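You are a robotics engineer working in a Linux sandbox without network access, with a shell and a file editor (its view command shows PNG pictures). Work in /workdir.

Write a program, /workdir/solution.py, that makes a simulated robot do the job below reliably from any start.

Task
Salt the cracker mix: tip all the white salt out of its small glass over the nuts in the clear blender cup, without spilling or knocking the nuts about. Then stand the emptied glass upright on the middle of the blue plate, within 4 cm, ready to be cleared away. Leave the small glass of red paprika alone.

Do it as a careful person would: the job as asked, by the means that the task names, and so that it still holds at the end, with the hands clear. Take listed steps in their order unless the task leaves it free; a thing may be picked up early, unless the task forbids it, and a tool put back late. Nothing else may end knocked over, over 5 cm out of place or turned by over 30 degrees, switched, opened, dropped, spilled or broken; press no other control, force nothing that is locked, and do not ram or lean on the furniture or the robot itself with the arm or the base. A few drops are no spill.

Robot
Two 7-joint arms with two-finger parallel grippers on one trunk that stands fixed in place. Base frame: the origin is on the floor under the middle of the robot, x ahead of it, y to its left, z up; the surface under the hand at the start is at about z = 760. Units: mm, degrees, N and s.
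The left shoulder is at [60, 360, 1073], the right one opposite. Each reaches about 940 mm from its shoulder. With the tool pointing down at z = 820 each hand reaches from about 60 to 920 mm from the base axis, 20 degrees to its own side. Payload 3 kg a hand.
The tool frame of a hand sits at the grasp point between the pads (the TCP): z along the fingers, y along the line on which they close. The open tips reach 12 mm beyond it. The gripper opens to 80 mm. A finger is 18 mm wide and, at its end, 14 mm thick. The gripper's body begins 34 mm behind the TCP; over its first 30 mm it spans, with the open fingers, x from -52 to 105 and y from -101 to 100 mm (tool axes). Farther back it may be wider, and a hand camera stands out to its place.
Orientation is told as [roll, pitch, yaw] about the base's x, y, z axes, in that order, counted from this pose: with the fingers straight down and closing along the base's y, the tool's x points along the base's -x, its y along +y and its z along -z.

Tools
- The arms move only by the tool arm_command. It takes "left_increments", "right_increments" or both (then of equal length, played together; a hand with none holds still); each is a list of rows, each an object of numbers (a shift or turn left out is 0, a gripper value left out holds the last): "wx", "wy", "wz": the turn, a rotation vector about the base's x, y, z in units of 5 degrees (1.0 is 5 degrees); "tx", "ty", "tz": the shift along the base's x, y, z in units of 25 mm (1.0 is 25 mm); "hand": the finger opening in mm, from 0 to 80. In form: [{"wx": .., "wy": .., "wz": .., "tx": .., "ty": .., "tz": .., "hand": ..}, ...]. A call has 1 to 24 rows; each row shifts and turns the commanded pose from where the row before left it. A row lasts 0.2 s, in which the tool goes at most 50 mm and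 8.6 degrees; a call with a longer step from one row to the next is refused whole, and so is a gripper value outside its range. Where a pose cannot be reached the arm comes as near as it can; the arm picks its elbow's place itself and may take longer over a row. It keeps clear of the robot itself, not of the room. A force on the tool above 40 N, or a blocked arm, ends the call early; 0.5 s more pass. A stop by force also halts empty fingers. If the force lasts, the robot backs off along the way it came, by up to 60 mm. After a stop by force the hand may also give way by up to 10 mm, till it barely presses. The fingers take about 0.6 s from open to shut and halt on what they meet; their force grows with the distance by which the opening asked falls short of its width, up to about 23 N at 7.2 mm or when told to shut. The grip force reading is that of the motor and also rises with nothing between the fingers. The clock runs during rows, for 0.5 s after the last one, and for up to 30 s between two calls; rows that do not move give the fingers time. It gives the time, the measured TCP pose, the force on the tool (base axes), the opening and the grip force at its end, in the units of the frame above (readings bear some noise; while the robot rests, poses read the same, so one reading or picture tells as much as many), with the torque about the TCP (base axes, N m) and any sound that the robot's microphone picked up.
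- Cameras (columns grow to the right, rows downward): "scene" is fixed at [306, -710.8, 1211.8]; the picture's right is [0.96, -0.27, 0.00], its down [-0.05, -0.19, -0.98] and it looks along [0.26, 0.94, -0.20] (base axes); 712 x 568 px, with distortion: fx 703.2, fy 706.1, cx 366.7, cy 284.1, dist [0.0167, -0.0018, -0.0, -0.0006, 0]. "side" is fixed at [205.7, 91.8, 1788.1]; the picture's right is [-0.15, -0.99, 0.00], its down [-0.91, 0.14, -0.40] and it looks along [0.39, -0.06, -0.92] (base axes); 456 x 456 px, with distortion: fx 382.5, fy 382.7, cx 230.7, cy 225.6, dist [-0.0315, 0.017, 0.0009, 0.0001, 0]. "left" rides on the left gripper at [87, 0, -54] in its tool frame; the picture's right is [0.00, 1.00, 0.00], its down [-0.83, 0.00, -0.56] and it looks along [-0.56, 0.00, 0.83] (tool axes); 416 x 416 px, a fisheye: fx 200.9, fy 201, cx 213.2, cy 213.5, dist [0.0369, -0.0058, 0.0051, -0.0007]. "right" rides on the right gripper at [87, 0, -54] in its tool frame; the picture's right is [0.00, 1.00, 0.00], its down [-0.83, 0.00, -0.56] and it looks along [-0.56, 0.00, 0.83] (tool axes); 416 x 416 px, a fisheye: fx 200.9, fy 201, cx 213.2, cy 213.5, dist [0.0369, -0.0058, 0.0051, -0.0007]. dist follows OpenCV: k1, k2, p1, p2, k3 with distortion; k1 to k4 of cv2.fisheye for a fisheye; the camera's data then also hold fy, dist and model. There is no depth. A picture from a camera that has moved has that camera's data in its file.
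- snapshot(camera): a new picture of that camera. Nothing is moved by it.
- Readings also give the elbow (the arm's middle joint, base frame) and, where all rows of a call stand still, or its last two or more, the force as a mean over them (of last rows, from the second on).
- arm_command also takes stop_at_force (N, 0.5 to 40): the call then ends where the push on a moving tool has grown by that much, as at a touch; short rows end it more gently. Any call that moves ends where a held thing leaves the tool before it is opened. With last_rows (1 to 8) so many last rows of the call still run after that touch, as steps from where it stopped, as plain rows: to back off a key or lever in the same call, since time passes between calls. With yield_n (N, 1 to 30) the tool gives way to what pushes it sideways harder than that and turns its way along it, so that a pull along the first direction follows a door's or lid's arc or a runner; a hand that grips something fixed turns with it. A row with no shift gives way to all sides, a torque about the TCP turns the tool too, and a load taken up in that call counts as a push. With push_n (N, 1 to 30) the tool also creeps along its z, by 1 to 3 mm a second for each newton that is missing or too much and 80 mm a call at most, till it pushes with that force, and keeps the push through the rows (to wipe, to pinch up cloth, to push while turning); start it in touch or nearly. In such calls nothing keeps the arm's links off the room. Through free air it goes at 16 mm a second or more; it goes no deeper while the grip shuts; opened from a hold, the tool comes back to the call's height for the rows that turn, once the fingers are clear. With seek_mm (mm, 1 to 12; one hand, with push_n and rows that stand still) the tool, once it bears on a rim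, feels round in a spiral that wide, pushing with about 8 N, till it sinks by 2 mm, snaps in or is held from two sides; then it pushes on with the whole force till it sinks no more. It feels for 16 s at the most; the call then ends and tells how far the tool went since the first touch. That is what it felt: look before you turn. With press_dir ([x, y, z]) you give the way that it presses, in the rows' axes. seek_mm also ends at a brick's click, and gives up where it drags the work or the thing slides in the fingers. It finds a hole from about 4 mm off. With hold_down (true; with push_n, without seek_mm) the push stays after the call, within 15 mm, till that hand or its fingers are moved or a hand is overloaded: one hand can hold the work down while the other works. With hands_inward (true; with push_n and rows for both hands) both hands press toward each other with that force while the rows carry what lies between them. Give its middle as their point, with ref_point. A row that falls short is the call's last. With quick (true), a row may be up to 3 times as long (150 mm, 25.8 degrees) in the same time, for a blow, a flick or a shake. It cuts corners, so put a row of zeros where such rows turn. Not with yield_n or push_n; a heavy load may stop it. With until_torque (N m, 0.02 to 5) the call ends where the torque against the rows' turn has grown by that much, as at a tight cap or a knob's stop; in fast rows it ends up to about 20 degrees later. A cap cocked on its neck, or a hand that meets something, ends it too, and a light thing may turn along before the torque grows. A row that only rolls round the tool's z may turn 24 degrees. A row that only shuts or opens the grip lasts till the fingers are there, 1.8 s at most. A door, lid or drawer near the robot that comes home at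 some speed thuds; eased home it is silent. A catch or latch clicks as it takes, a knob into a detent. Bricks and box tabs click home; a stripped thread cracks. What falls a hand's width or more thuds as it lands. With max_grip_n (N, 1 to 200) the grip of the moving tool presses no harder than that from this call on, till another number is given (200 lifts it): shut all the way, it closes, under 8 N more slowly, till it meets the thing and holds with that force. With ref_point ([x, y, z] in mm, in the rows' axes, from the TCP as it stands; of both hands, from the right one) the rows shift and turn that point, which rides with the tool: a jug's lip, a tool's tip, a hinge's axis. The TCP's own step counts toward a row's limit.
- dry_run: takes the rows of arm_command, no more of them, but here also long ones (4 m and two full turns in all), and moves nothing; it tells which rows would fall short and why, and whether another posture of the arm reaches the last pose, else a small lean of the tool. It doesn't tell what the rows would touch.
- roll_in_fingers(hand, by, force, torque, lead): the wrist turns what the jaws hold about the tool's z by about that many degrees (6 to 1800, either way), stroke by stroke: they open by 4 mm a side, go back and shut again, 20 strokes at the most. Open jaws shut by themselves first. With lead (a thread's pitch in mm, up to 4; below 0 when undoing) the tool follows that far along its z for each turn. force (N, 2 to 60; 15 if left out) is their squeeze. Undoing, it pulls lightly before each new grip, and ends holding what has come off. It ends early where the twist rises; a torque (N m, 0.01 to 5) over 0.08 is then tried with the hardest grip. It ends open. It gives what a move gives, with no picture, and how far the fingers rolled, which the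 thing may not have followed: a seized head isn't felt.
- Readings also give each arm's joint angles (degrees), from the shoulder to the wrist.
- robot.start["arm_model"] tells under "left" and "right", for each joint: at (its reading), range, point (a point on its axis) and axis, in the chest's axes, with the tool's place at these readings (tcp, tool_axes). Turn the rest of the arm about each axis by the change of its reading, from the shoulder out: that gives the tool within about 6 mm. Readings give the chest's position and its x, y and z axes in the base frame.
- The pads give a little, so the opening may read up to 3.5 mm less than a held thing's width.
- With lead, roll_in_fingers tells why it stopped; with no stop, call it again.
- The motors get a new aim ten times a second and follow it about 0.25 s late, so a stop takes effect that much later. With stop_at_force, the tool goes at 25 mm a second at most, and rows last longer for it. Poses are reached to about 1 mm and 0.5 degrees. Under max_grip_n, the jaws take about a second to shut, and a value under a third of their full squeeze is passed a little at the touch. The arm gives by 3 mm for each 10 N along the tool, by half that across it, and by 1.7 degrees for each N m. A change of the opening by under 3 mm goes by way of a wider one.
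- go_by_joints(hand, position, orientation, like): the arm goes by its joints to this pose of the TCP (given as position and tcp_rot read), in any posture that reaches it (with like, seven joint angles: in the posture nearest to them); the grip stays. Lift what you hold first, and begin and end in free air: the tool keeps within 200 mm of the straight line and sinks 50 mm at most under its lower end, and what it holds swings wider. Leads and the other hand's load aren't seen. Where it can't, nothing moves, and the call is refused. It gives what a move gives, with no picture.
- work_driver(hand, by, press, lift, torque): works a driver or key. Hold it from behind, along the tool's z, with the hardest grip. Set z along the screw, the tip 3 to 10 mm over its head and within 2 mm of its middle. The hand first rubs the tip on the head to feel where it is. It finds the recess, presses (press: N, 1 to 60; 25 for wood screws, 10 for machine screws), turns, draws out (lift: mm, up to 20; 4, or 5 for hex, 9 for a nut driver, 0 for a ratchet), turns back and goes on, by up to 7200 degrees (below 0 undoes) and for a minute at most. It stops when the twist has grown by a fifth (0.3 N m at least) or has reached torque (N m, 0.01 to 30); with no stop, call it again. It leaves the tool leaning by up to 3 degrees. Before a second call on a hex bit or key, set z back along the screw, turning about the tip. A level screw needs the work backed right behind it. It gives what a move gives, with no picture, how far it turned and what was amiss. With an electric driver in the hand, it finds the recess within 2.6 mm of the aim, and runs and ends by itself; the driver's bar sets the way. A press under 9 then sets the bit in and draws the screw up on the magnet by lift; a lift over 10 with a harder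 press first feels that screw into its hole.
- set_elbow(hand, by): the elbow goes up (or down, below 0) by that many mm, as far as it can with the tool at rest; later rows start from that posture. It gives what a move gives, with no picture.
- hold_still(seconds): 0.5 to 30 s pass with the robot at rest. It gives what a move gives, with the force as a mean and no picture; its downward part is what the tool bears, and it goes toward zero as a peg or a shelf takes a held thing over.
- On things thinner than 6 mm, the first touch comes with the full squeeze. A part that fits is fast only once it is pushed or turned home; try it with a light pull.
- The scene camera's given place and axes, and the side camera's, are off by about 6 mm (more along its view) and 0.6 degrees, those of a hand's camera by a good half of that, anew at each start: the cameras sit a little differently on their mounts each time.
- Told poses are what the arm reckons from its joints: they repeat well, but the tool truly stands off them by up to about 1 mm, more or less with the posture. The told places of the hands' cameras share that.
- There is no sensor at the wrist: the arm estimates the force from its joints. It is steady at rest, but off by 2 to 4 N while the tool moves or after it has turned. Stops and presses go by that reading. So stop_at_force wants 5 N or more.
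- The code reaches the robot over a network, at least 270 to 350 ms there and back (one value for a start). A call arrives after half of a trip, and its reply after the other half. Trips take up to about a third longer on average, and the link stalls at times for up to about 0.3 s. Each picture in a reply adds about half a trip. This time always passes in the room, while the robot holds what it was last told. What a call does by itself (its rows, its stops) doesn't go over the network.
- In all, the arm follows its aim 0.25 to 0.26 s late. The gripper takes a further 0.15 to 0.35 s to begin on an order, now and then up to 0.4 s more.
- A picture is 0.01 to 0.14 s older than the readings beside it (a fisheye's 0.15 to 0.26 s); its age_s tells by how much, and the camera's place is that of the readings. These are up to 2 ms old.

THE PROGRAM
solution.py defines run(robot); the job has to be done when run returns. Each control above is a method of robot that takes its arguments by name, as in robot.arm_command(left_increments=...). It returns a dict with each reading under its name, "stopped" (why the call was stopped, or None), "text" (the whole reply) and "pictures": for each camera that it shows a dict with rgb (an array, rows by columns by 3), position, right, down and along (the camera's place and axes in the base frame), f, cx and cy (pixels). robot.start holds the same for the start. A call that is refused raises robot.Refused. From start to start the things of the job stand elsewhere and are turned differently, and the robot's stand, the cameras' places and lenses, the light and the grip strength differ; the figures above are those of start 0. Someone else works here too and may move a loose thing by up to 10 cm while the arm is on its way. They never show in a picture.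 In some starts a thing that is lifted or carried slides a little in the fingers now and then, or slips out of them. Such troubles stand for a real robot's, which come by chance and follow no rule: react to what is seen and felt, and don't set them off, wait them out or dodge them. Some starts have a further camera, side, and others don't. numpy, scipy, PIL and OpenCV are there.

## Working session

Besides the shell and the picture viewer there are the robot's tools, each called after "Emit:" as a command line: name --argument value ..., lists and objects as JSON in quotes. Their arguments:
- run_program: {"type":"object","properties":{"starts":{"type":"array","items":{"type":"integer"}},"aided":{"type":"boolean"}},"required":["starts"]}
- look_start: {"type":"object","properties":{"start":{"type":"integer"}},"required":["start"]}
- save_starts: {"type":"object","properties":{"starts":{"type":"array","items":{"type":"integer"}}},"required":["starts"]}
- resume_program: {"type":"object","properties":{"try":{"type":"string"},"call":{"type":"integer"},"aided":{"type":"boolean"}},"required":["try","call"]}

Start 0 reads:
clock: 0.0
left_position: [527.4, 232.5, 1171.2]
left_tcp_rot: [-0.1, 0.1, 0.3]
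left_wrist_force: [0.0, 0.0, 0.0]
left_torque: [0.0, 0.0, 0.0]
left_grip_width: 80.0
left_grip_force: 0.1
left_joint angles: [7.2, -14.0, 7.2, 119.1, 1.9, 74.9, 14.0]
left_elbow: [62.0, 349.1, 1399.0]
right_position: [525.6, -131.3, 1202.0]
right_tcp_rot: [0.0, 0.0, 0.0]
right_wrist_force: [0.0, 0.0, 0.0]
right_torque: [0.0, 0.0, 0.0]
right_grip_width: 80.0
right_grip_force: 0.0
right_joint angles: [20.9, -8.0, 4.9, 108.4, 0.7, 79.6, 25.6]
right_elbow: [93.0, -339.8, 1396.8]
chest position: [0.1, -0.0, 1073.0]
chest axes: [[1.0, -0.0002, 0.0], [0.0002, 1.0, 0.0], [0.0, 0.0, 1.0]]
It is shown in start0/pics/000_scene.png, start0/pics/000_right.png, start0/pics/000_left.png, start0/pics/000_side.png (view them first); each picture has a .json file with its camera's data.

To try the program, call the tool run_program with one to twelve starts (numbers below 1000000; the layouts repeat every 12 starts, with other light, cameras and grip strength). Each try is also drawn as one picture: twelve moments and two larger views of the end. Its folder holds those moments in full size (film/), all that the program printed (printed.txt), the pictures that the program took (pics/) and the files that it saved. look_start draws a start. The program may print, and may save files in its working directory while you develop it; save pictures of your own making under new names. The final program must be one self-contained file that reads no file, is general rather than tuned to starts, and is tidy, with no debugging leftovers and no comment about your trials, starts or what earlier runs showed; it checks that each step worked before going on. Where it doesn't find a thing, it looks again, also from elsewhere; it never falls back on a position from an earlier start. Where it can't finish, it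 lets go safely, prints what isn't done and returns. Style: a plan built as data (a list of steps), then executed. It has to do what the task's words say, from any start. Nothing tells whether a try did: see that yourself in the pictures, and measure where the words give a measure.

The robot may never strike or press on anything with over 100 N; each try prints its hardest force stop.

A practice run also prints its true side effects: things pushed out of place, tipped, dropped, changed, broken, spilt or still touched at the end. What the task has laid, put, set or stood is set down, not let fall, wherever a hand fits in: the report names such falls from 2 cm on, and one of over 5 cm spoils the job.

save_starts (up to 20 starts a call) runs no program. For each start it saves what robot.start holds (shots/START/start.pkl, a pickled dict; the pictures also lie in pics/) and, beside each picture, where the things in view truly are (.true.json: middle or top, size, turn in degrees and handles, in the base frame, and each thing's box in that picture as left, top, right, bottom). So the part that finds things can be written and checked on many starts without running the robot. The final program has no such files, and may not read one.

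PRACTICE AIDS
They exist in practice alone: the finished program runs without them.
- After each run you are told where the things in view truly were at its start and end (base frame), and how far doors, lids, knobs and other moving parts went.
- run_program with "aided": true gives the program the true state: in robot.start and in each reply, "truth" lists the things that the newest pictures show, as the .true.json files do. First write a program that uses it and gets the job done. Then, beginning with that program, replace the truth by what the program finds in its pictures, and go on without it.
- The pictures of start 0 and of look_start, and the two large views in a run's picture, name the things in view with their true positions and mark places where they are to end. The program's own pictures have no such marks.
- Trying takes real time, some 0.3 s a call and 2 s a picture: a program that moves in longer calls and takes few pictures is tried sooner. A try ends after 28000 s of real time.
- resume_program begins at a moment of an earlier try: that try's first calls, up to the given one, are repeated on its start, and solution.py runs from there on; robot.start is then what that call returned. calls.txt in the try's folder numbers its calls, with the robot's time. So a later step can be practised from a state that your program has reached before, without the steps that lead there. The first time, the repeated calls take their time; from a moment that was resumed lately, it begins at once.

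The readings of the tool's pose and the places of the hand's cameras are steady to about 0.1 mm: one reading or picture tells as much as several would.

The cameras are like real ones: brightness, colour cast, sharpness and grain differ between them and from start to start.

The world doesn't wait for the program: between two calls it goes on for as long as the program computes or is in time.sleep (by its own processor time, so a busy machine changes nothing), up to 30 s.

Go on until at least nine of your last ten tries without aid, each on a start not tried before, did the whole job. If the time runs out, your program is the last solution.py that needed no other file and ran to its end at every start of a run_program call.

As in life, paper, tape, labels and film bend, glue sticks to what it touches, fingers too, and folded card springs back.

```bash
cd /workdir && ls -laR . | head -60 && for f in start0/pics/*.json; do echo $f; cat $f; echo; done; nproc; free -g; python3 -c "import cv2, scipy, numpy; print(cv2.__version__, scipy.__version__, numpy.__version__)"; python3 --version; pip list 2>/dev/null
```

```text
.:
total 16
drwxr-xr-x  4 agent agent 4096 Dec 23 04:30 .
drwxr-xr-x 22 root  root  4096 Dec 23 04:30 ..
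drwxr-xr-x  2 agent agent 4096 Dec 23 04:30 pics
drwxr-xr-x  3 agent agent 4096 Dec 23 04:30 start0

./pics:
total 8
drwxr-xr-x 2 agent agent 4096 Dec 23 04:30 .
drwxr-xr-x 4 agent agent 4096 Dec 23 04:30 ..

./start0:
total 12
drwxr-xr-x 3 agent agent 4096 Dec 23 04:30 .
drwxr-xr-x 4 agent agent 4096 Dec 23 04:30 ..
drwxr-xr-x 2 agent agent 4096 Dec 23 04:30 pics

./start0/pics:
total 1256
drwxr-xr-x 2 agent agent   4096 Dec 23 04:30 .
drwxr-xr-x 3 agent agent   4096 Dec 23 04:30 ..
-rw-r--r-- 1 agent agent    270 Jan  1  1970 000_left.json
-rw-r--r-- 1 agent agent 208679 Jan  1  1970 000_left.png
-rw-r--r-- 1 agent agent    273 Jan  1  1970 000_right.json
-rw-r--r-- 1 agent agent 232883 Jan  1  1970 000_right.png
-rw-r--r-- 1 agent agent    273 Jan  1  1970 000_scene.json
-rw-r--r-- 1 agent agent 490957 Jan  1  1970 000_scene.png
-rw-r--r-- 1 agent agent    273 Jan  1  1970 000_side.json
-rw-r--r-- 1 agent agent 326006 Jan  1  1970 000_side.png
start0/pics/000_left.json
{"position": [440.8, 232.8, 1225.2], "right": [-0.0049, 1.0, -0.0033], "down": [0.8279, 0.0059, 0.5609], "along": [0.561, 0.0001, -0.8279], "f": 200.9, "cx": 213.2, "cy": 213.5, "fy": 201.0, "dist": [0.0369, -0.0058, 0.0051, -0.0007], "model": "fisheye", "age_s": 0.198}
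start0/pics/000_right.json
{"position": [438.8, -131.4, 1255.6], "right": [0.0009, 1.0, -0.0008], "down": [0.8268, -0.0004, 0.5625], "along": [0.5625, -0.0012, -0.8268], "f": 200.9, "cx": 213.2, "cy": 213.5, "fy": 201.0, "dist": [0.0369, -0.0058, 0.0051, -0.0007], "model": "fisheye", "age_s": 0.177}
start0/pics/000_scene.json
{"position": [306.0, -710.8, 1211.8], "right": [0.9634, -0.268, 0.0], "down": [-0.0528, -0.1897, -0.9804], "along": [0.2628, 0.9445, -0.1969], "f": 703.2, "cx": 366.7, "cy": 284.1, "fy": 706.1, "dist": [0.0167, -0.0018, -0.0, -0.0006, 0], "model": "radial", "age_s": 0.093}
start0/pics/000_side.json
{"position": [205.7, 91.8, 1788.1], "right": [-0.1506, -0.9886, 0.0], "down": [-0.9081, 0.1384, -0.3951], "along": [0.3906, -0.0595, -0.9186], "f": 382.5, "cx": 230.7, "cy": 225.6, "fy": 382.7, "dist": [-0.0315, 0.017, 0.0009, 0.0001, 0], "model": "radial", "age_s": 0.099}
2
               total        used        free      shared  buff/cache   available
Mem:               3           0           3           0           0           3
Swap:              0           0           0
4.12.0 1.16.1 2.3.5
Python 3.13.15
```

View /workdir/start0/pics/000_scene.png

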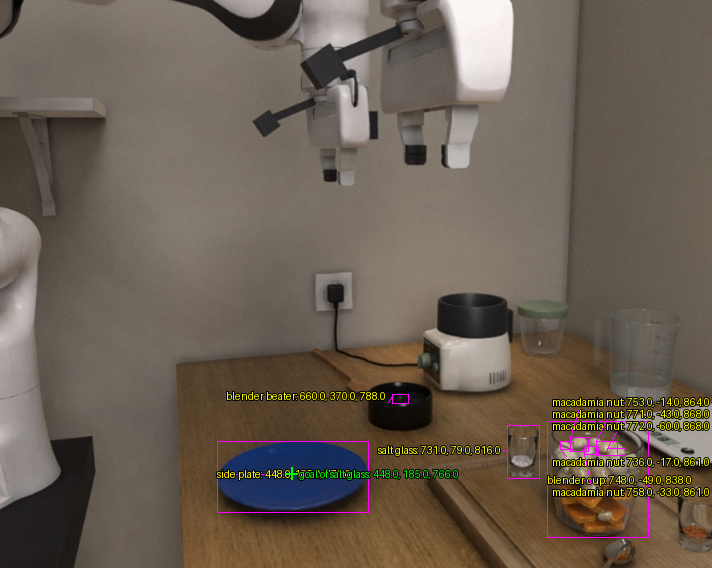

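View /workdir/start0/pics/000_right.png

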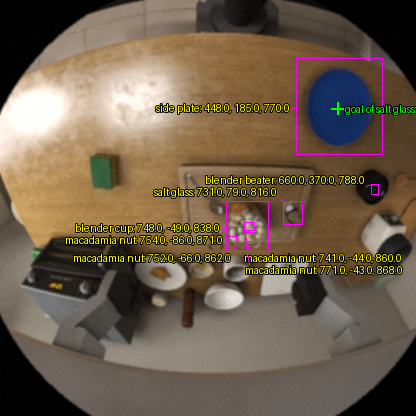

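View /workdir/start0/pics/000_left.png

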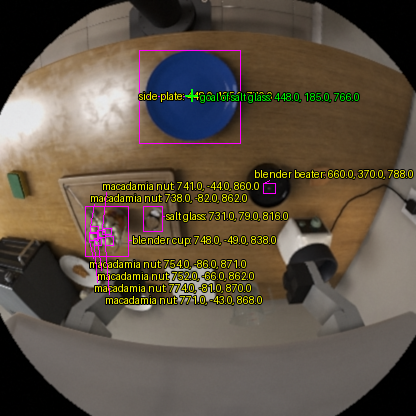

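View /workdir/start0/pics/000_side.png

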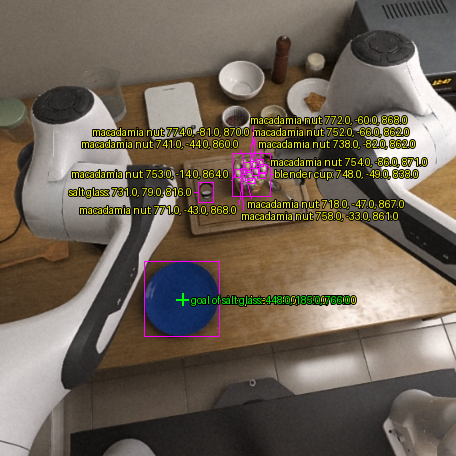

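Emit:
save_starts --starts '[0,1,2,3,4,5,6,7,8,9,10,11,12,13,14,15,16,17,18,19]'

```text
shots/0: start.pkl, pics/000_scene.true.json, pics/000_right.true.json, pics/000_left.true.json, pics/000_side.true.json
shots/1: start.pkl, pics/000_scene.true.json, pics/000_right.true.json, pics/000_left.true.json, pics/000_side.true.json
shots/2: start.pkl, pics/000_scene.true.json, pics/000_right.true.json, pics/000_left.true.json, pics/000_side.true.json
shots/3: start.pkl, pics/000_scene.true.json, pics/000_right.true.json, pics/000_left.true.json, pics/000_side.true.json
shots/4: start.pkl, pics/000_scene.true.json, pics/000_right.true.json, pics/000_left.true.json, pics/000_side.true.json
shots/5: start.pkl, pics/000_scene.true.json, pics/000_right.true.json, pics/000_left.true.json, pics/000_side.true.json
shots/6: start.pkl, pics/000_scene.true.json, pics/000_right.true.json, pics/000_left.true.json, pics/000_side.true.json
shots/7: start.pkl, pics/000_scene.true.json, pics/000_right.true.json, pics/000_left.true.json, pics/000_side.true.json
shots/8: start.pkl, pics/000_scene.true.json, pics/000_right.true.json, pics/000_left.true.json, pics/000_side.true.json
shots/9: start.pkl, pics/000_scene.true.json, pics/000_right.true.json, pics/000_left.true.json, pics/000_side.true.json
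shots/10: start.pkl, pics/000_scene.true.json, pics/000_right.true.json, pics/000_left.true.json, pics/000_side.true.json
shots/11: start.pkl, pics/000_scene.true.json, pics/000_right.true.json, pics/000_left.true.json, pics/000_side.true.json
shots/12: start.pkl, pics/000_scene.true.json, pics/000_right.true.json, pics/000_left.true.json, pics/000_side.true.json
shots/13: start.pkl, pics/000_scene.true.json, pics/000_right.true.json, pics/000_left.true.json, pics/000_side.true.json
shots/14: start.pkl, pics/000_scene.true.json, pics/000_right.true.json, pics/000_left.true.json, pics/000_side.true.json
shots/15: start.pkl, pics/000_scene.true.json, pics/000_right.true.json, pics/000_left.true.json, pics/000_side.true.json
shots/16: start.pkl, pics/000_scene.true.json, pics/000_right.true.json, pics/000_left.true.json, pics/000_side.true.json
shots/17: start.pkl, pics/000_scene.true.json, pics/000_right.true.json, pics/000_left.true.json, pics/000_side.true.json
shots/18: start.pkl, pics/000_scene.true.json, pics/000_right.true.json, pics/000_left.true.json, pics/000_side.true.json
shots/19: start.pkl, pics/000_scene.true.json, pics/000_right.true.json, pics/000_left.true.json, pics/000_side.true.json
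```

```bash
cd /workdir && ls shots/0 shots/0/pics && cat shots/0/pics/000_scene.true.json && echo && cat shots/0/pics/000_side.true.json && python3 -c "
import pickle
s=pickle.load(open('shots/0/start.pkl','rb'))
for k,v in s.items():
    if k=='pictures':
        for c,p in v.items(): print(c,{a:(b if a!='rgb' else b.shape) for a,b in p.items()})
    else: print(k,':',v)
"
```

```text
shots/0:
pics
start.pkl

shots/0/pics:
000_left.json
000_left.png
000_left.true.json
000_right.json
000_right.png
000_right.true.json
000_scene.json
000_scene.png
000_scene.true.json
000_side.json
000_side.png
000_side.true.json
{"time_s": 0.0, "things": [{"name": "salt glass", "centre": [731.0, 79.0, 816.0], "size": [41.0, 40.0, 56.0], "yaw": -10.0, "tilt": 0, "foot_top_z": [788.0, 844.0], "box": [507, 425, 539, 478]}, {"name": "blender cup", "centre": [748.0, -49.0, 838.0], "size": [101.0, 104.0, 100.0], "yaw": -90.0, "tilt": 0, "foot_top_z": [788.0, 888.0], "box": [547, 421, 648, 537]}, {"name": "side plate", "top": [448.0, 185.0, 766.0], "size": [117.0, 117.0], "yaw": 20.0}, {"name": "macadamia nut", "centre": [718.0, -47.0, 867.0], "size": [22.0, 20.0, 18.0], "yaw": 6.0, "tilt": 6, "foot_top_z": [856.0, 877.0]}, {"name": "macadamia nut", "centre": [738.0, -82.0, 862.0], "size": [23.0, 18.0, 16.0], "yaw": 95.0, "tilt": 8, "foot_top_z": [852.0, 872.0]}, {"name": "macadamia nut", "centre": [754.0, -86.0, 871.0], "size": [21.0, 19.0, 18.0], "yaw": 177.0, "tilt": 13, "foot_top_z": [860.0, 882.0]}, {"name": "macadamia nut", "centre": [741.0, -44.0, 860.0], "size": [23.0, 21.0, 18.0], "yaw": 30.0, "tilt": 16, "foot_top_z": [848.0, 873.0]}, {"name": "macadamia nut", "centre": [752.0, -66.0, 862.0], "size": [23.0, 18.0, 17.0], "yaw": 25.0, "tilt": 5, "foot_top_z": [852.0, 872.0]}, {"name":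 "side plate", "centre": [448.0, 185.0, 770.0], "size": [200.0, 197.0, 20.0], "yaw": 20.0, "tilt": 0, "foot_top_z": [760.0, 780.0], "box": [217, 441, 368, 512]}, {"name": "macadamia nut", "centre": [736.0, -17.0, 861.0], "size": [16.0, 14.0, 16.0], "yaw": 24.0, "tilt": 7, "foot_top_z": [852.0, 870.0], "box": [560, 441, 573, 449]}, {"name": "macadamia nut", "centre": [774.0, -81.0, 870.0], "size": [20.0, 16.0, 15.0], "yaw": 39.0, "tilt": 21, "foot_top_z": [858.0, 881.0]}, {"name": "macadamia nut", "centre": [772.0, -60.0, 868.0], "size": [19.0, 16.0, 16.0], "yaw": -2.0, "tilt": 4, "foot_top_z": [860.0, 877.0], "box": [607, 448, 625, 455]}, {"name": "macadamia nut", "centre": [771.0, -43.0, 868.0], "size": [22.0, 18.0, 17.0], "yaw": -2.0, "tilt": 4, "foot_top_z": [859.0, 878.0], "box": [596, 441, 617, 455]}, {"name": "macadamia nut", "centre": [753.0, -14.0, 864.0], "size": [20.0, 16.0, 15.0], "yaw": 174.0, "tilt": 18, "foot_top_z": [853.0, 875.0], "box": [570, 437, 588, 451]}, {"name": "macadamia nut", "centre": [758.0, -33.0, 861.0], "size": [17.0, 15.0, 14.0], "yaw": 39.0, "tilt": 20, "foot_top_z": [850.0, 871.0], "box": [584, 446, 598, 454]}, {"name": "blender beater", "centre": [660.0, 370.0, 788.0], "moves": "turns", "axis": [0.0, 0.0, 1.0], "pivot": [660.0, 370.0, 785.0], "now": -0.0, "shut_open": [0.0, 360.0], "box": [392, 394, 408, 403]}]}
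{"time_s": 0.0, "things": [{"name": "salt glass", "centre": [731.0, 79.0, 816.0], "size": [41.0, 40.0, 56.0], "yaw": -10.0, "tilt": 0, "foot_top_z": [788.0, 844.0], "box": [198, 182, 213, 202]}, {"name": "blender cup", "centre": [748.0, -49.0, 838.0], "size": [101.0, 104.0, 100.0], "yaw": -90.0, "tilt": 0, "foot_top_z": [788.0, 888.0], "box": [232, 153, 270, 196]}, {"name": "side plate", "top": [448.0, 185.0, 766.0], "size": [117.0, 117.0], "yaw": 20.0}, {"name": "macadamia nut", "centre": [718.0, -47.0, 867.0], "size": [22.0, 20.0, 18.0], "yaw": 6.0, "tilt": 6, "foot_top_z": [856.0, 877.0], "box": [247, 178, 255, 183]}, {"name": "macadamia nut", "centre": [738.0, -82.0, 862.0], "size": [23.0, 18.0, 16.0], "yaw": 95.0, "tilt": 8, "foot_top_z": [852.0, 872.0], "box": [258, 172, 265, 178]}, {"name": "macadamia nut", "centre": [754.0, -86.0, 871.0], "size": [21.0, 19.0, 18.0], "yaw": 177.0, "tilt": 13, "foot_top_z": [860.0, 882.0], "box": [259, 164, 266, 173]}, {"name": "macadamia nut", "centre": [741.0, -44.0, 860.0], "size": [23.0, 21.0, 18.0], "yaw": 30.0, "tilt": 16, "foot_top_z": [848.0, 873.0], "box": [245, 172, 252, 180]}, {"name": "macadamia nut", "centre": [752.0, -66.0, 862.0], "size": [23.0, 18.0, 17.0], "yaw": 25.0, "tilt": 5, "foot_top_z": [852.0, 872.0], "box": [252, 168, 259, 175]}, {"name": "side plate", "centre": [448.0, 185.0, 770.0], "size": [200.0, 197.0, 20.0], "yaw": 20.0, "tilt": 0, "foot_top_z": [760.0, 780.0], "box": [144, 261, 219, 336]}, {"name": "macadamia nut", "centre": [736.0, -17.0, 861.0], "size": [16.0, 14.0, 16.0], "yaw": 24.0, "tilt": 7, "foot_top_z": [852.0, 870.0]}, {"name": "macadamia nut", "centre": [774.0, -81.0, 870.0], "size": [20.0, 16.0, 15.0], "yaw": 39.0, "tilt": 21, "foot_top_z": [858.0, 881.0], "box": [256, 159, 263, 166]}, {"name":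 "macadamia nut", "centre": [772.0, -60.0, 868.0], "size": [19.0, 16.0, 16.0], "yaw": -2.0, "tilt": 4, "foot_top_z": [860.0, 877.0], "box": [250, 161, 256, 168]}, {"name": "macadamia nut", "centre": [771.0, -43.0, 868.0], "size": [22.0, 18.0, 17.0], "yaw": -2.0, "tilt": 4, "foot_top_z": [859.0, 878.0], "box": [243, 162, 250, 170]}, {"name": "macadamia nut", "centre": [753.0, -14.0, 864.0], "size": [20.0, 16.0, 15.0], "yaw": 174.0, "tilt": 18, "foot_top_z": [853.0, 875.0], "box": [235, 169, 241, 177]}, {"name": "macadamia nut", "centre": [758.0, -33.0, 861.0], "size": [17.0, 15.0, 14.0], "yaw": 39.0, "tilt": 20, "foot_top_z": [850.0, 871.0], "box": [241, 168, 246, 174]}, {"name": "blender beater", "centre": [660.0, 370.0, 788.0], "moves": "turns", "axis": [0.0, 0.0, 1.0], "pivot": [660.0, 370.0, 785.0], "now": -0.0, "shut_open": [0.0, 360.0]}]}stopped : None
text : clock: 0.0
left_position: [527.4, 232.5, 1171.2]
left_tcp_rot: [-0.1, 0.1, 0.3]
left_wrist_force: [0.0, 0.0, 0.0]
left_torque: [0.0, 0.0, 0.0]
left_grip_width: 80.0
left_grip_force: 0.1
left_joint angles: [7.2, -14.0, 7.2, 119.1, 1.9, 74.9, 14.0]
left_elbow: [62.0, 349.1, 1399.0]
right_position: [525.6, -131.3, 1202.0]
right_tcp_rot: [0.0, 0.0, 0.0]
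right_wrist_force: [0.0, 0.0, 0.0]
right_torque: [0.0, 0.0, 0.0]
right_grip_width: 80.0
right_grip_force: 0.0
right_joint angles: [20.9, -8.0, 4.9, 108.4, 0.7, 79.6, 25.6]
right_elbow: [93.0, -339.8, 1396.8]
chest position: [0.1, -0.0, 1073.0]
chest axes: [[1.0, -0.0002, 0.0], [0.0002, 1.0, 0.0], [0.0, 0.0, 1.0]]
clock : 0.0
left_position : [527.4, 232.5, 1171.2]
left_tcp_rot : [-0.1, 0.1, 0.3]
left_wrist_force : [0.0, 0.0, 0.0]
left_torque : [0.0, 0.0, 0.0]
left_grip_width : 80.0
left_grip_force : 0.1
left_joint angles : [7.2, -14.0, 7.2, 119.1, 1.9, 74.9, 14.0]
left_elbow : [62.0, 349.1, 1399.0]
right_position : [525.6, -131.3, 1202.0]
right_tcp_rot : [0.0, 0.0, 0.0]
right_wrist_force : [0.0, 0.0, 0.0]
right_torque : [0.0, 0.0, 0.0]
right_grip_width : 80.0
right_grip_force : 0.0
right_joint angles : [20.9, -8.0, 4.9, 108.4, 0.7, 79.6, 25.6]
right_elbow : [93.0, -339.8, 1396.8]
chest position : [0.1, -0.0, 1073.0]
chest axes : [[1.0, -0.0002, 0.0], [0.0002, 1.0, 0.0], [0.0, 0.0, 1.0]]
scene {'position': array([ 306. , -710.8, 1211.8]), 'right': array([ 0.9634, -0.268 ,  0.    ]), 'down': array([-0.0528, -0.1897, -0.9804]), 'along': array([ 0.2628,  0.9445, -0.1969]), 'f': 703.2, 'cx': 366.7, 'cy': 284.1, 'fy': 706.1, 'dist': array([ 0.0167, -0.0018, -0.    , -0.0006,  0.    ]), 'model': 'radial', 'age_s': 0.093, 'rgb': (568, 712, 3)}
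right {'position': array([ 438.8, -131.4, 1255.6]), 'right': array([ 9.e-04,  1.e+00, -8.e-04]), 'down': array([ 8.268e-01, -4.000e-04,  5.625e-01]), 'along': array([ 0.5625, -0.0012, -0.8268]), 'f': 200.9, 'cx': 213.2, 'cy': 213.5, 'fy': 201.0, 'dist': array([ 0.0369, -0.0058,  0.0051, -0.0007]), 'model': 'fisheye', 'age_s': 0.177, 'rgb': (416, 416, 3)}
left {'position': array([ 440.8,  232.8, 1225.2]), 'right': array([-0.0049,  1.    , -0.0033]), 'down': array([0.8279, 0.0059, 0.5609]), 'along': array([ 5.610e-01,  1.000e-04, -8.279e-01]), 'f': 200.9, 'cx': 213.2, 'cy': 213.5, 'fy': 201.0, 'dist': array([ 0.0369, -0.0058,  0.0051, -0.0007]), 'model': 'fisheye', 'age_s': 0.198, 'rgb': (416, 416, 3)}
side {'position': array([ 205.7,   91.8, 1788.1]), 'right': array([-0.1506, -0.9886,  0.    ]), 'down': array([-0.9081,  0.1384, -0.3951]), 'along': array([ 0.3906, -0.0595, -0.9186]), 'f': 382.5, 'cx': 230.7, 'cy': 225.6, 'fy': 382.7, 'dist': array([-0.0315,  0.017 ,  0.0009,  0.0001,  0.    ]), 'model': 'radial', 'age_s': 0.099, 'rgb': (456, 456, 3)}
arm_model : {'left': {'at': [7.2, -13.97, 7.19, 119.07, 1.95, 74.87, 13.98], 'range': [[-164.0, 164.0], [-99.0, 99.0], [-164.0, 164.0], [6.0, 174.0], [-164.0, 164.0], [-33.0, 179.0], [-209.0, 119.0]], 'point': [[60.0, 360.0, 0.0], [60.0, 360.0, 0.0], [-15.7, 369.6, 306.7], [61.9, 349.4, 326.4], [442.3, 253.9, 305.3], [442.3, 253.9, 305.3], [527.6, 232.9, 198.2]], 'axis': [[0.0, 0.0, -1.0], [0.1253, 0.9921, 0.0], [0.2394, -0.0302, -0.9704], [0.2449, 0.9691, 0.0302], [-0.9375, 0.2287, 0.2622], [0.2363, 0.9717, -0.0026], [0.0019, 0.0022, 1.0]], 'slides': [False, False, False, False, False, False, False], 'tcp': [527.4, 232.6, 98.2], 'tool_axes': [[-1.0, -0.0055, 0.0019], [-0.0055, 1.0, -0.0022], [-0.0019, -0.0022, -1.0]]}, 'right':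 {'at': [20.92, -7.98, 4.85, 108.36, 0.7, 79.6, 25.63], 'range': [[-164.0, 164.0], [-99.0, 99.0], [-164.0, 164.0], [6.0, 174.0], [-164.0, 164.0], [-33.0, 179.0], [-209.0, 119.0]], 'point': [[60.0, -360.0, 0.0], [60.0, -360.0, 0.0], [19.0, -375.7, 312.9], [92.6, -340.1, 324.4], [446.2, -169.5, 336.1], [446.2, -169.5, 336.1], [525.5, -131.5, 229.1]], 'axis': [[0.0, 0.0, 1.0], [-0.3571, 0.934, 0.0], [-0.1297, -0.0496, 0.9903], [-0.4341, 0.9008, -0.0117], [0.887, 0.4251, -0.1806], [-0.4321, 0.9018, 0.0003], [-0.0002, 0.0002, -1.0]], 'slides': [False, False, False, False, False, False, False], 'tcp': [525.5, -131.4, 129.1], 'tool_axes': [[-1.0, 0.0004, 0.0002], [0.0004, 1.0, 0.0002], [-0.0002, 0.0002, -1.0]]}}
```

```bash
cd /workdir && cat > summ.py <<'E'
import pickle, json, glob, sys, numpy as np
for s in range(int(sys.argv[1]), int(sys.argv[2])):
    st=pickle.load(open(f'shots/{s}/start.pkl','rb'))
    th={}
    for f in glob.glob(f'shots/{s}/pics/*.true.json'):
        for t in json.load(open(f))['things']:
            if 'nut' in t['name'] or 'centre' not in t: continue
            th[t['name']]=t
    print(s, list(st['pictures']), 'L',st['left_position'],st['left_tcp_rot'],'R',st['right_position'],st['right_tcp_rot'],'chest',st['chest position'], np.round(st['pictures']['scene']['position']))
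    for n,t in th.items():
        print('    ',n,t['centre'],t.get('size'),t.get('yaw'),t.get('foot_top_z'))
E
python3 summ.py 0 20
```

```text
0 ['scene', 'right', 'left', 'side'] L [527.4, 232.5, 1171.2] [-0.1, 0.1, 0.3] R [525.6, -131.3, 1202.0] [0.0, 0.0, 0.0] chest [0.1, -0.0, 1073.0] [ 306. -711. 1212.]
     salt glass [731.0, 79.0, 816.0] [41.0, 40.0, 56.0] -10.0 [788.0, 844.0]
     blender cup [748.0, -49.0, 838.0] [101.0, 104.0, 100.0] -90.0 [788.0, 888.0]
     side plate [448.0, 185.0, 770.0] [200.0, 197.0, 20.0] 20.0 [760.0, 780.0]
     blender beater [660.0, 370.0, 788.0] None None None
1 ['scene', 'right', 'left', 'side'] L [508.5, 156.7, 1213.6] [0.0, 0.0, 0.0] R [533.4, -227.1, 1261.8] [-0.1, 0.1, -0.1] chest [-0.1, -0.1, 1073.0] [ 137. -641. 1331.]
     salt glass [746.0, 39.0, 816.0] [41.0, 40.0, 56.0] 167.0 [788.0, 844.0]
     blender cup [798.0, -49.0, 838.0] [101.0, 104.0, 100.0] -90.0 [788.0, 888.0]
2 ['scene', 'right', 'left', 'side'] L [450.3, 253.8, 1158.7] [-0.1, 0.0, 0.2] R [552.6, -125.7, 1176.0] [0.0, 0.0, 0.0] chest [-0.2, -0.1, 1072.9] [ 874. -616. 1234.]
     salt glass [881.0, 53.0, 816.0] [41.0, 40.0, 56.0] 34.0 [788.0, 844.0]
     blender cup [798.0, -49.0, 838.0] [101.0, 104.0, 100.0] -90.0 [788.0, 888.0]
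     side plate [477.0, 379.0, 770.0] [200.0, 197.0, 20.0] 82.0 [760.0, 780.0]
3 ['scene', 'right', 'left', 'side'] L [513.6, 134.9, 1170.8] [-0.1, 0.0, 0.0] R [563.6, -274.4, 1261.2] [0.0, 0.0, 0.0] chest [-0.1, -0.1, 1073.0] [1084. -609. 1281.]
     salt glass [823.0, -56.0, 816.0] [41.0, 40.0, 56.0] -26.0 [788.0, 844.0]
     blender cup [798.0, -149.0, 838.0] [101.0, 104.0, 100.0] -90.0 [788.0, 888.0]
     side plate [443.0, 107.0, 770.0] [200.0, 197.0, 20.0] -157.0 [760.0, 780.0]
4 ['scene', 'right', 'left', 'side'] L [621.6, 165.0, 1176.2] [0.0, 0.0, -0.1] R [558.5, -266.1, 1181.3] [0.0, 0.0, 0.0] chest [0.1, -0.1, 1073.0] [1033.  602. 1227.]
     salt glass [878.0, -9.0, 816.0] [41.0, 40.0, 56.0] -146.0 [788.0, 844.0]
     blender cup [848.0, -99.0, 838.0] [101.0, 104.0, 100.0] -90.0 [788.0, 888.0]
     blender beater [760.0, 320.0, 788.0] None None None
     black blender lid [760.0, 320.0, 783.0] [109.0, 109.0, 46.0] -70.0 [760.0, 806.0]
5 ['scene', 'right', 'left', 'side'] L [564.3, 279.6, 1220.5] [0.0, 0.0, -0.1] R [639.0, -199.2, 1164.8] [0.2, 0.0, 0.0] chest [-0.1, -0.2, 1073.0] [  238. -1085.  1300.]
     salt glass [734.0, 40.0, 816.0] [41.0, 40.0, 56.0] 102.0 [788.0, 844.0]
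     blender cup [798.0, -99.0, 838.0] [101.0, 104.0, 100.0] -90.0 [788.0, 888.0]
     teaspoon [747.0, -204.0, 795.0] [140.0, 29.0, 14.0] 36.0 [788.0, 802.0]
6 ['scene', 'right', 'left', 'side'] L [627.8, 225.5, 1257.2] [0.0, 0.0, 0.0] R [523.3, -240.0, 1213.5] [0.0, 0.0, 0.0] chest [0.1, -0.1, 1072.9] [1016. -645. 1311.]
     salt glass [891.0, 40.0, 816.0] [41.0, 40.0, 56.0] 109.0 [788.0, 844.0]
     blender cup [848.0, -99.0, 838.0] [101.0, 104.0, 100.0] -90.0 [788.0, 888.0]
7 ['scene', 'right', 'left', 'side'] L [515.9, 85.3, 1166.8] [0.0, 0.0, 0.0] R [574.0, -343.1, 1178.3] [0.0, 0.1, 0.0] chest [-0.0, 0.1, 1072.9] [1001.  475. 1294.]
     salt glass [723.0, -22.0, 816.0] [41.0, 40.0, 56.0] -51.0 [788.0, 844.0]
     blender cup [798.0, -149.0, 838.0] [101.0, 104.0, 100.0] -90.0 [788.0, 888.0]
     teaspoon [747.0, -253.0, 795.0] [140.0, 29.0, 14.0] 36.0 [788.0, 802.0]
8 ['scene', 'right', 'left', 'side'] L [552.9, 274.1, 1230.4] [0.0, 0.0, 0.1] R [631.5, -253.6, 1192.8] [0.0, 0.0, 0.0] chest [0.0, 0.1, 1073.1] [1105.  546. 1299.]
     salt glass [796.0, -5.0, 816.0] [41.0, 40.0, 56.0] 54.0 [788.0, 844.0]
     blender cup [798.0, -99.0, 838.0] [101.0, 104.0, 100.0] -90.0 [788.0, 888.0]
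9 ['scene', 'right', 'left', 'side'] L [655.3, 239.2, 1181.0] [0.0, 0.0, -0.1] R [583.4, -317.7, 1239.2] [0.0, 0.0, -0.1] chest [-0.2, 0.3, 1072.9] [1106.  479. 1337.]
     salt glass [851.0, 32.0, 816.0] [41.0, 40.0, 56.0] 52.0 [788.0, 844.0]
     blender cup [798.0, -99.0, 838.0] [101.0, 104.0, 100.0] -90.0 [788.0, 888.0]
     blender beater [710.0, 320.0, 788.0] None None None
     black blender lid [710.0, 320.0, 783.0] [109.0, 109.0, 46.0] -70.0 [760.0, 806.0]
10 ['scene', 'right', 'left', 'side'] L [617.6, 303.5, 1204.9] [0.0, 0.0, 0.0] R [473.4, -235.5, 1250.7] [0.0, 0.1, 0.0] chest [-0.1, 0.1, 1073.0] [  86. -619. 1335.]
     salt glass [730.0, -2.0, 816.0] [41.0, 40.0, 56.0] 128.0 [788.0, 844.0]
     blender cup [798.0, -149.0, 838.0] [101.0, 104.0, 100.0] -90.0 [788.0, 888.0]
     blender beater [710.0, 270.0, 788.0] None None None
     black blender lid [710.0, 270.0, 783.0] [109.0, 109.0, 46.0] -70.0 [760.0, 806.0]
11 ['scene', 'right', 'left', 'side'] L [548.4, 175.7, 1207.2] [0.0, 0.0, 0.0] R [487.4, -341.7, 1230.0] [0.0, 0.0, 0.0] chest [-0.1, 0.1, 1073.2] [ 890.  587. 1311.]
     salt glass [792.0, -58.0, 816.0] [41.0, 40.0, 56.0] 155.0 [788.0, 844.0]
     blender cup [798.0, -149.0, 838.0] [101.0, 104.0, 100.0] -90.0 [788.0, 888.0]
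12 ['scene', 'right', 'left', 'side'] L [438.2, 273.2, 1210.2] [0.0, 0.0, 0.0] R [504.3, -169.0, 1263.9] [0.0, 0.0, 0.0] chest [-0.0, 0.1, 1073.0] [1099. -448. 1265.]
     salt glass [731.0, 79.0, 816.0] [41.0, 40.0, 56.0] -10.0 [788.0, 844.0]
     blender cup [748.0, -49.0, 838.0] [101.0, 104.0, 100.0] -90.0 [788.0, 888.0]
13 ['scene', 'right', 'left', 'side'] L [552.5, 199.3, 1176.9] [0.0, 0.0, -0.1] R [591.1, -229.1, 1225.5] [0.0, 0.0, 0.0] chest [0.1, 0.0, 1072.9] [  280. -1054.  1434.]
     salt glass [746.0, 39.0, 816.0] [41.0, 40.0, 56.0] 167.0 [788.0, 844.0]
     blender cup [798.0, -49.0, 838.0] [101.0, 104.0, 100.0] -90.0 [788.0, 888.0]
14 ['scene', 'right', 'left', 'side'] L [438.0, 274.6, 1257.1] [0.0, 0.0, -0.1] R [560.1, -181.3, 1203.9] [0.0, 0.0, 0.0] chest [-0.0, -0.0, 1073.0] [ 969. -615. 1258.]
     salt glass [881.0, 53.0, 816.0] [41.0, 40.0, 56.0] 34.0 [788.0, 844.0]
     blender cup [798.0, -49.0, 838.0] [101.0, 104.0, 100.0] -90.0 [788.0, 888.0]
15 ['scene', 'right', 'left', 'side'] L [554.4, 228.3, 1262.7] [0.0, 0.0, 0.0] R [559.1, -329.2, 1240.0] [0.0, 0.0, 0.0] chest [0.1, -0.1, 1072.9] [ 996.  574. 1313.]
     salt glass [823.0, -56.0, 816.0] [41.0, 40.0, 56.0] -26.0 [788.0, 844.0]
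     blender cup [798.0, -149.0, 838.0] [101.0, 104.0, 100.0] -90.0 [788.0, 888.0]
16 ['scene', 'right', 'left', 'side'] L [469.0, 125.5, 1244.5] [0.0, 0.1, 0.0] R [558.4, -306.6, 1256.9] [0.0, 0.0, 0.0] chest [-0.0, -0.0, 1073.1] [ 967.  613. 1187.]
     salt glass [878.0, -9.0, 816.0] [41.0, 40.0, 56.0] -146.0 [788.0, 844.0]
     blender cup [848.0, -99.0, 838.0] [101.0, 104.0, 100.0] -90.0 [788.0, 888.0]
17 ['scene', 'right', 'left', 'side'] L [618.2, 316.6, 1235.6] [0.1, 0.0, -0.2] R [539.8, -234.6, 1220.0] [0.0, 0.0, 0.0] chest [0.1, -0.1, 1073.0] [ 967. -604. 1346.]
     salt glass [734.0, 40.0, 816.0] [41.0, 40.0, 56.0] 102.0 [788.0, 844.0]
     blender cup [798.0, -99.0, 838.0] [101.0, 104.0, 100.0] -90.0 [788.0, 888.0]
18 ['scene', 'right', 'left', 'side'] L [462.7, 146.4, 1255.5] [0.0, 0.0, 0.0] R [537.7, -229.6, 1209.4] [0.0, 0.0, -0.1] chest [-0.1, 0.0, 1072.9] [ 922. -716. 1332.]
     salt glass [891.0, 40.0, 816.0] [41.0, 40.0, 56.0] 109.0 [788.0, 844.0]
     blender cup [848.0, -99.0, 838.0] [101.0, 104.0, 100.0] -90.0 [788.0, 888.0]
19 ['scene', 'right', 'left', 'side'] L [645.2, 214.1, 1209.4] [0.0, -0.1, 0.1] R [533.7, -273.9, 1174.8] [-0.1, 0.0, 0.2] chest [0.0, -0.1, 1073.1] [ 763. -800. 1199.]
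     salt glass [723.0, -22.0, 816.0] [41.0, 40.0, 56.0] -51.0 [788.0, 844.0]
     blender cup [798.0, -149.0, 838.0] [101.0, 104.0, 100.0] -90.0 [788.0, 888.0]
     blender beater [710.0, 270.0, 788.0] None None None
     black blender lid [710.0, 270.0, 783.0] [109.0, 109.0, 46.0] -70.0 [760.0, 806.0]
```

```bash
cd /workdir && mkdir -p v && cat > mont.py <<'E'
import pickle, cv2, numpy as np, sys
cam=sys.argv[1]; a,b=int(sys.argv[2]),int(sys.argv[3]); cols=int(sys.argv[4])
ims=[]
for s in range(a,b):
    st=pickle.load(open(f'shots/{s}/start.pkl','rb'))
    if cam not in st['pictures']: continue
    im=st['pictures'][cam]['rgb'][:,:,::-1].copy()
    cv2.putText(im,str(s),(5,25),0,0.9,(0,255,255),2)
    ims.append(im)
H=max(i.shape[0] for i in ims);W=max(i.shape[1] for i in ims)
ims=[cv2.copyMakeBorder(i,0,H-i.shape[0],0,W-i.shape[1],0) for i in ims]
while len(ims)%cols: ims.append(np.zeros_like(ims[0]))
cv2.imwrite(f'v/m_{cam}_{a}.png',np.vstack([np.hstack(ims[i:i+cols]) for i in range(0,len(ims),cols)]))
E
python3 mont.py scene 0 6 3; python3 mont.py scene 6 12 3; python3 mont.py left 0 12 4; python3 mont.py right 0 12 4; python3 mont.py side 0 12 4
```

```text
(no output)
```

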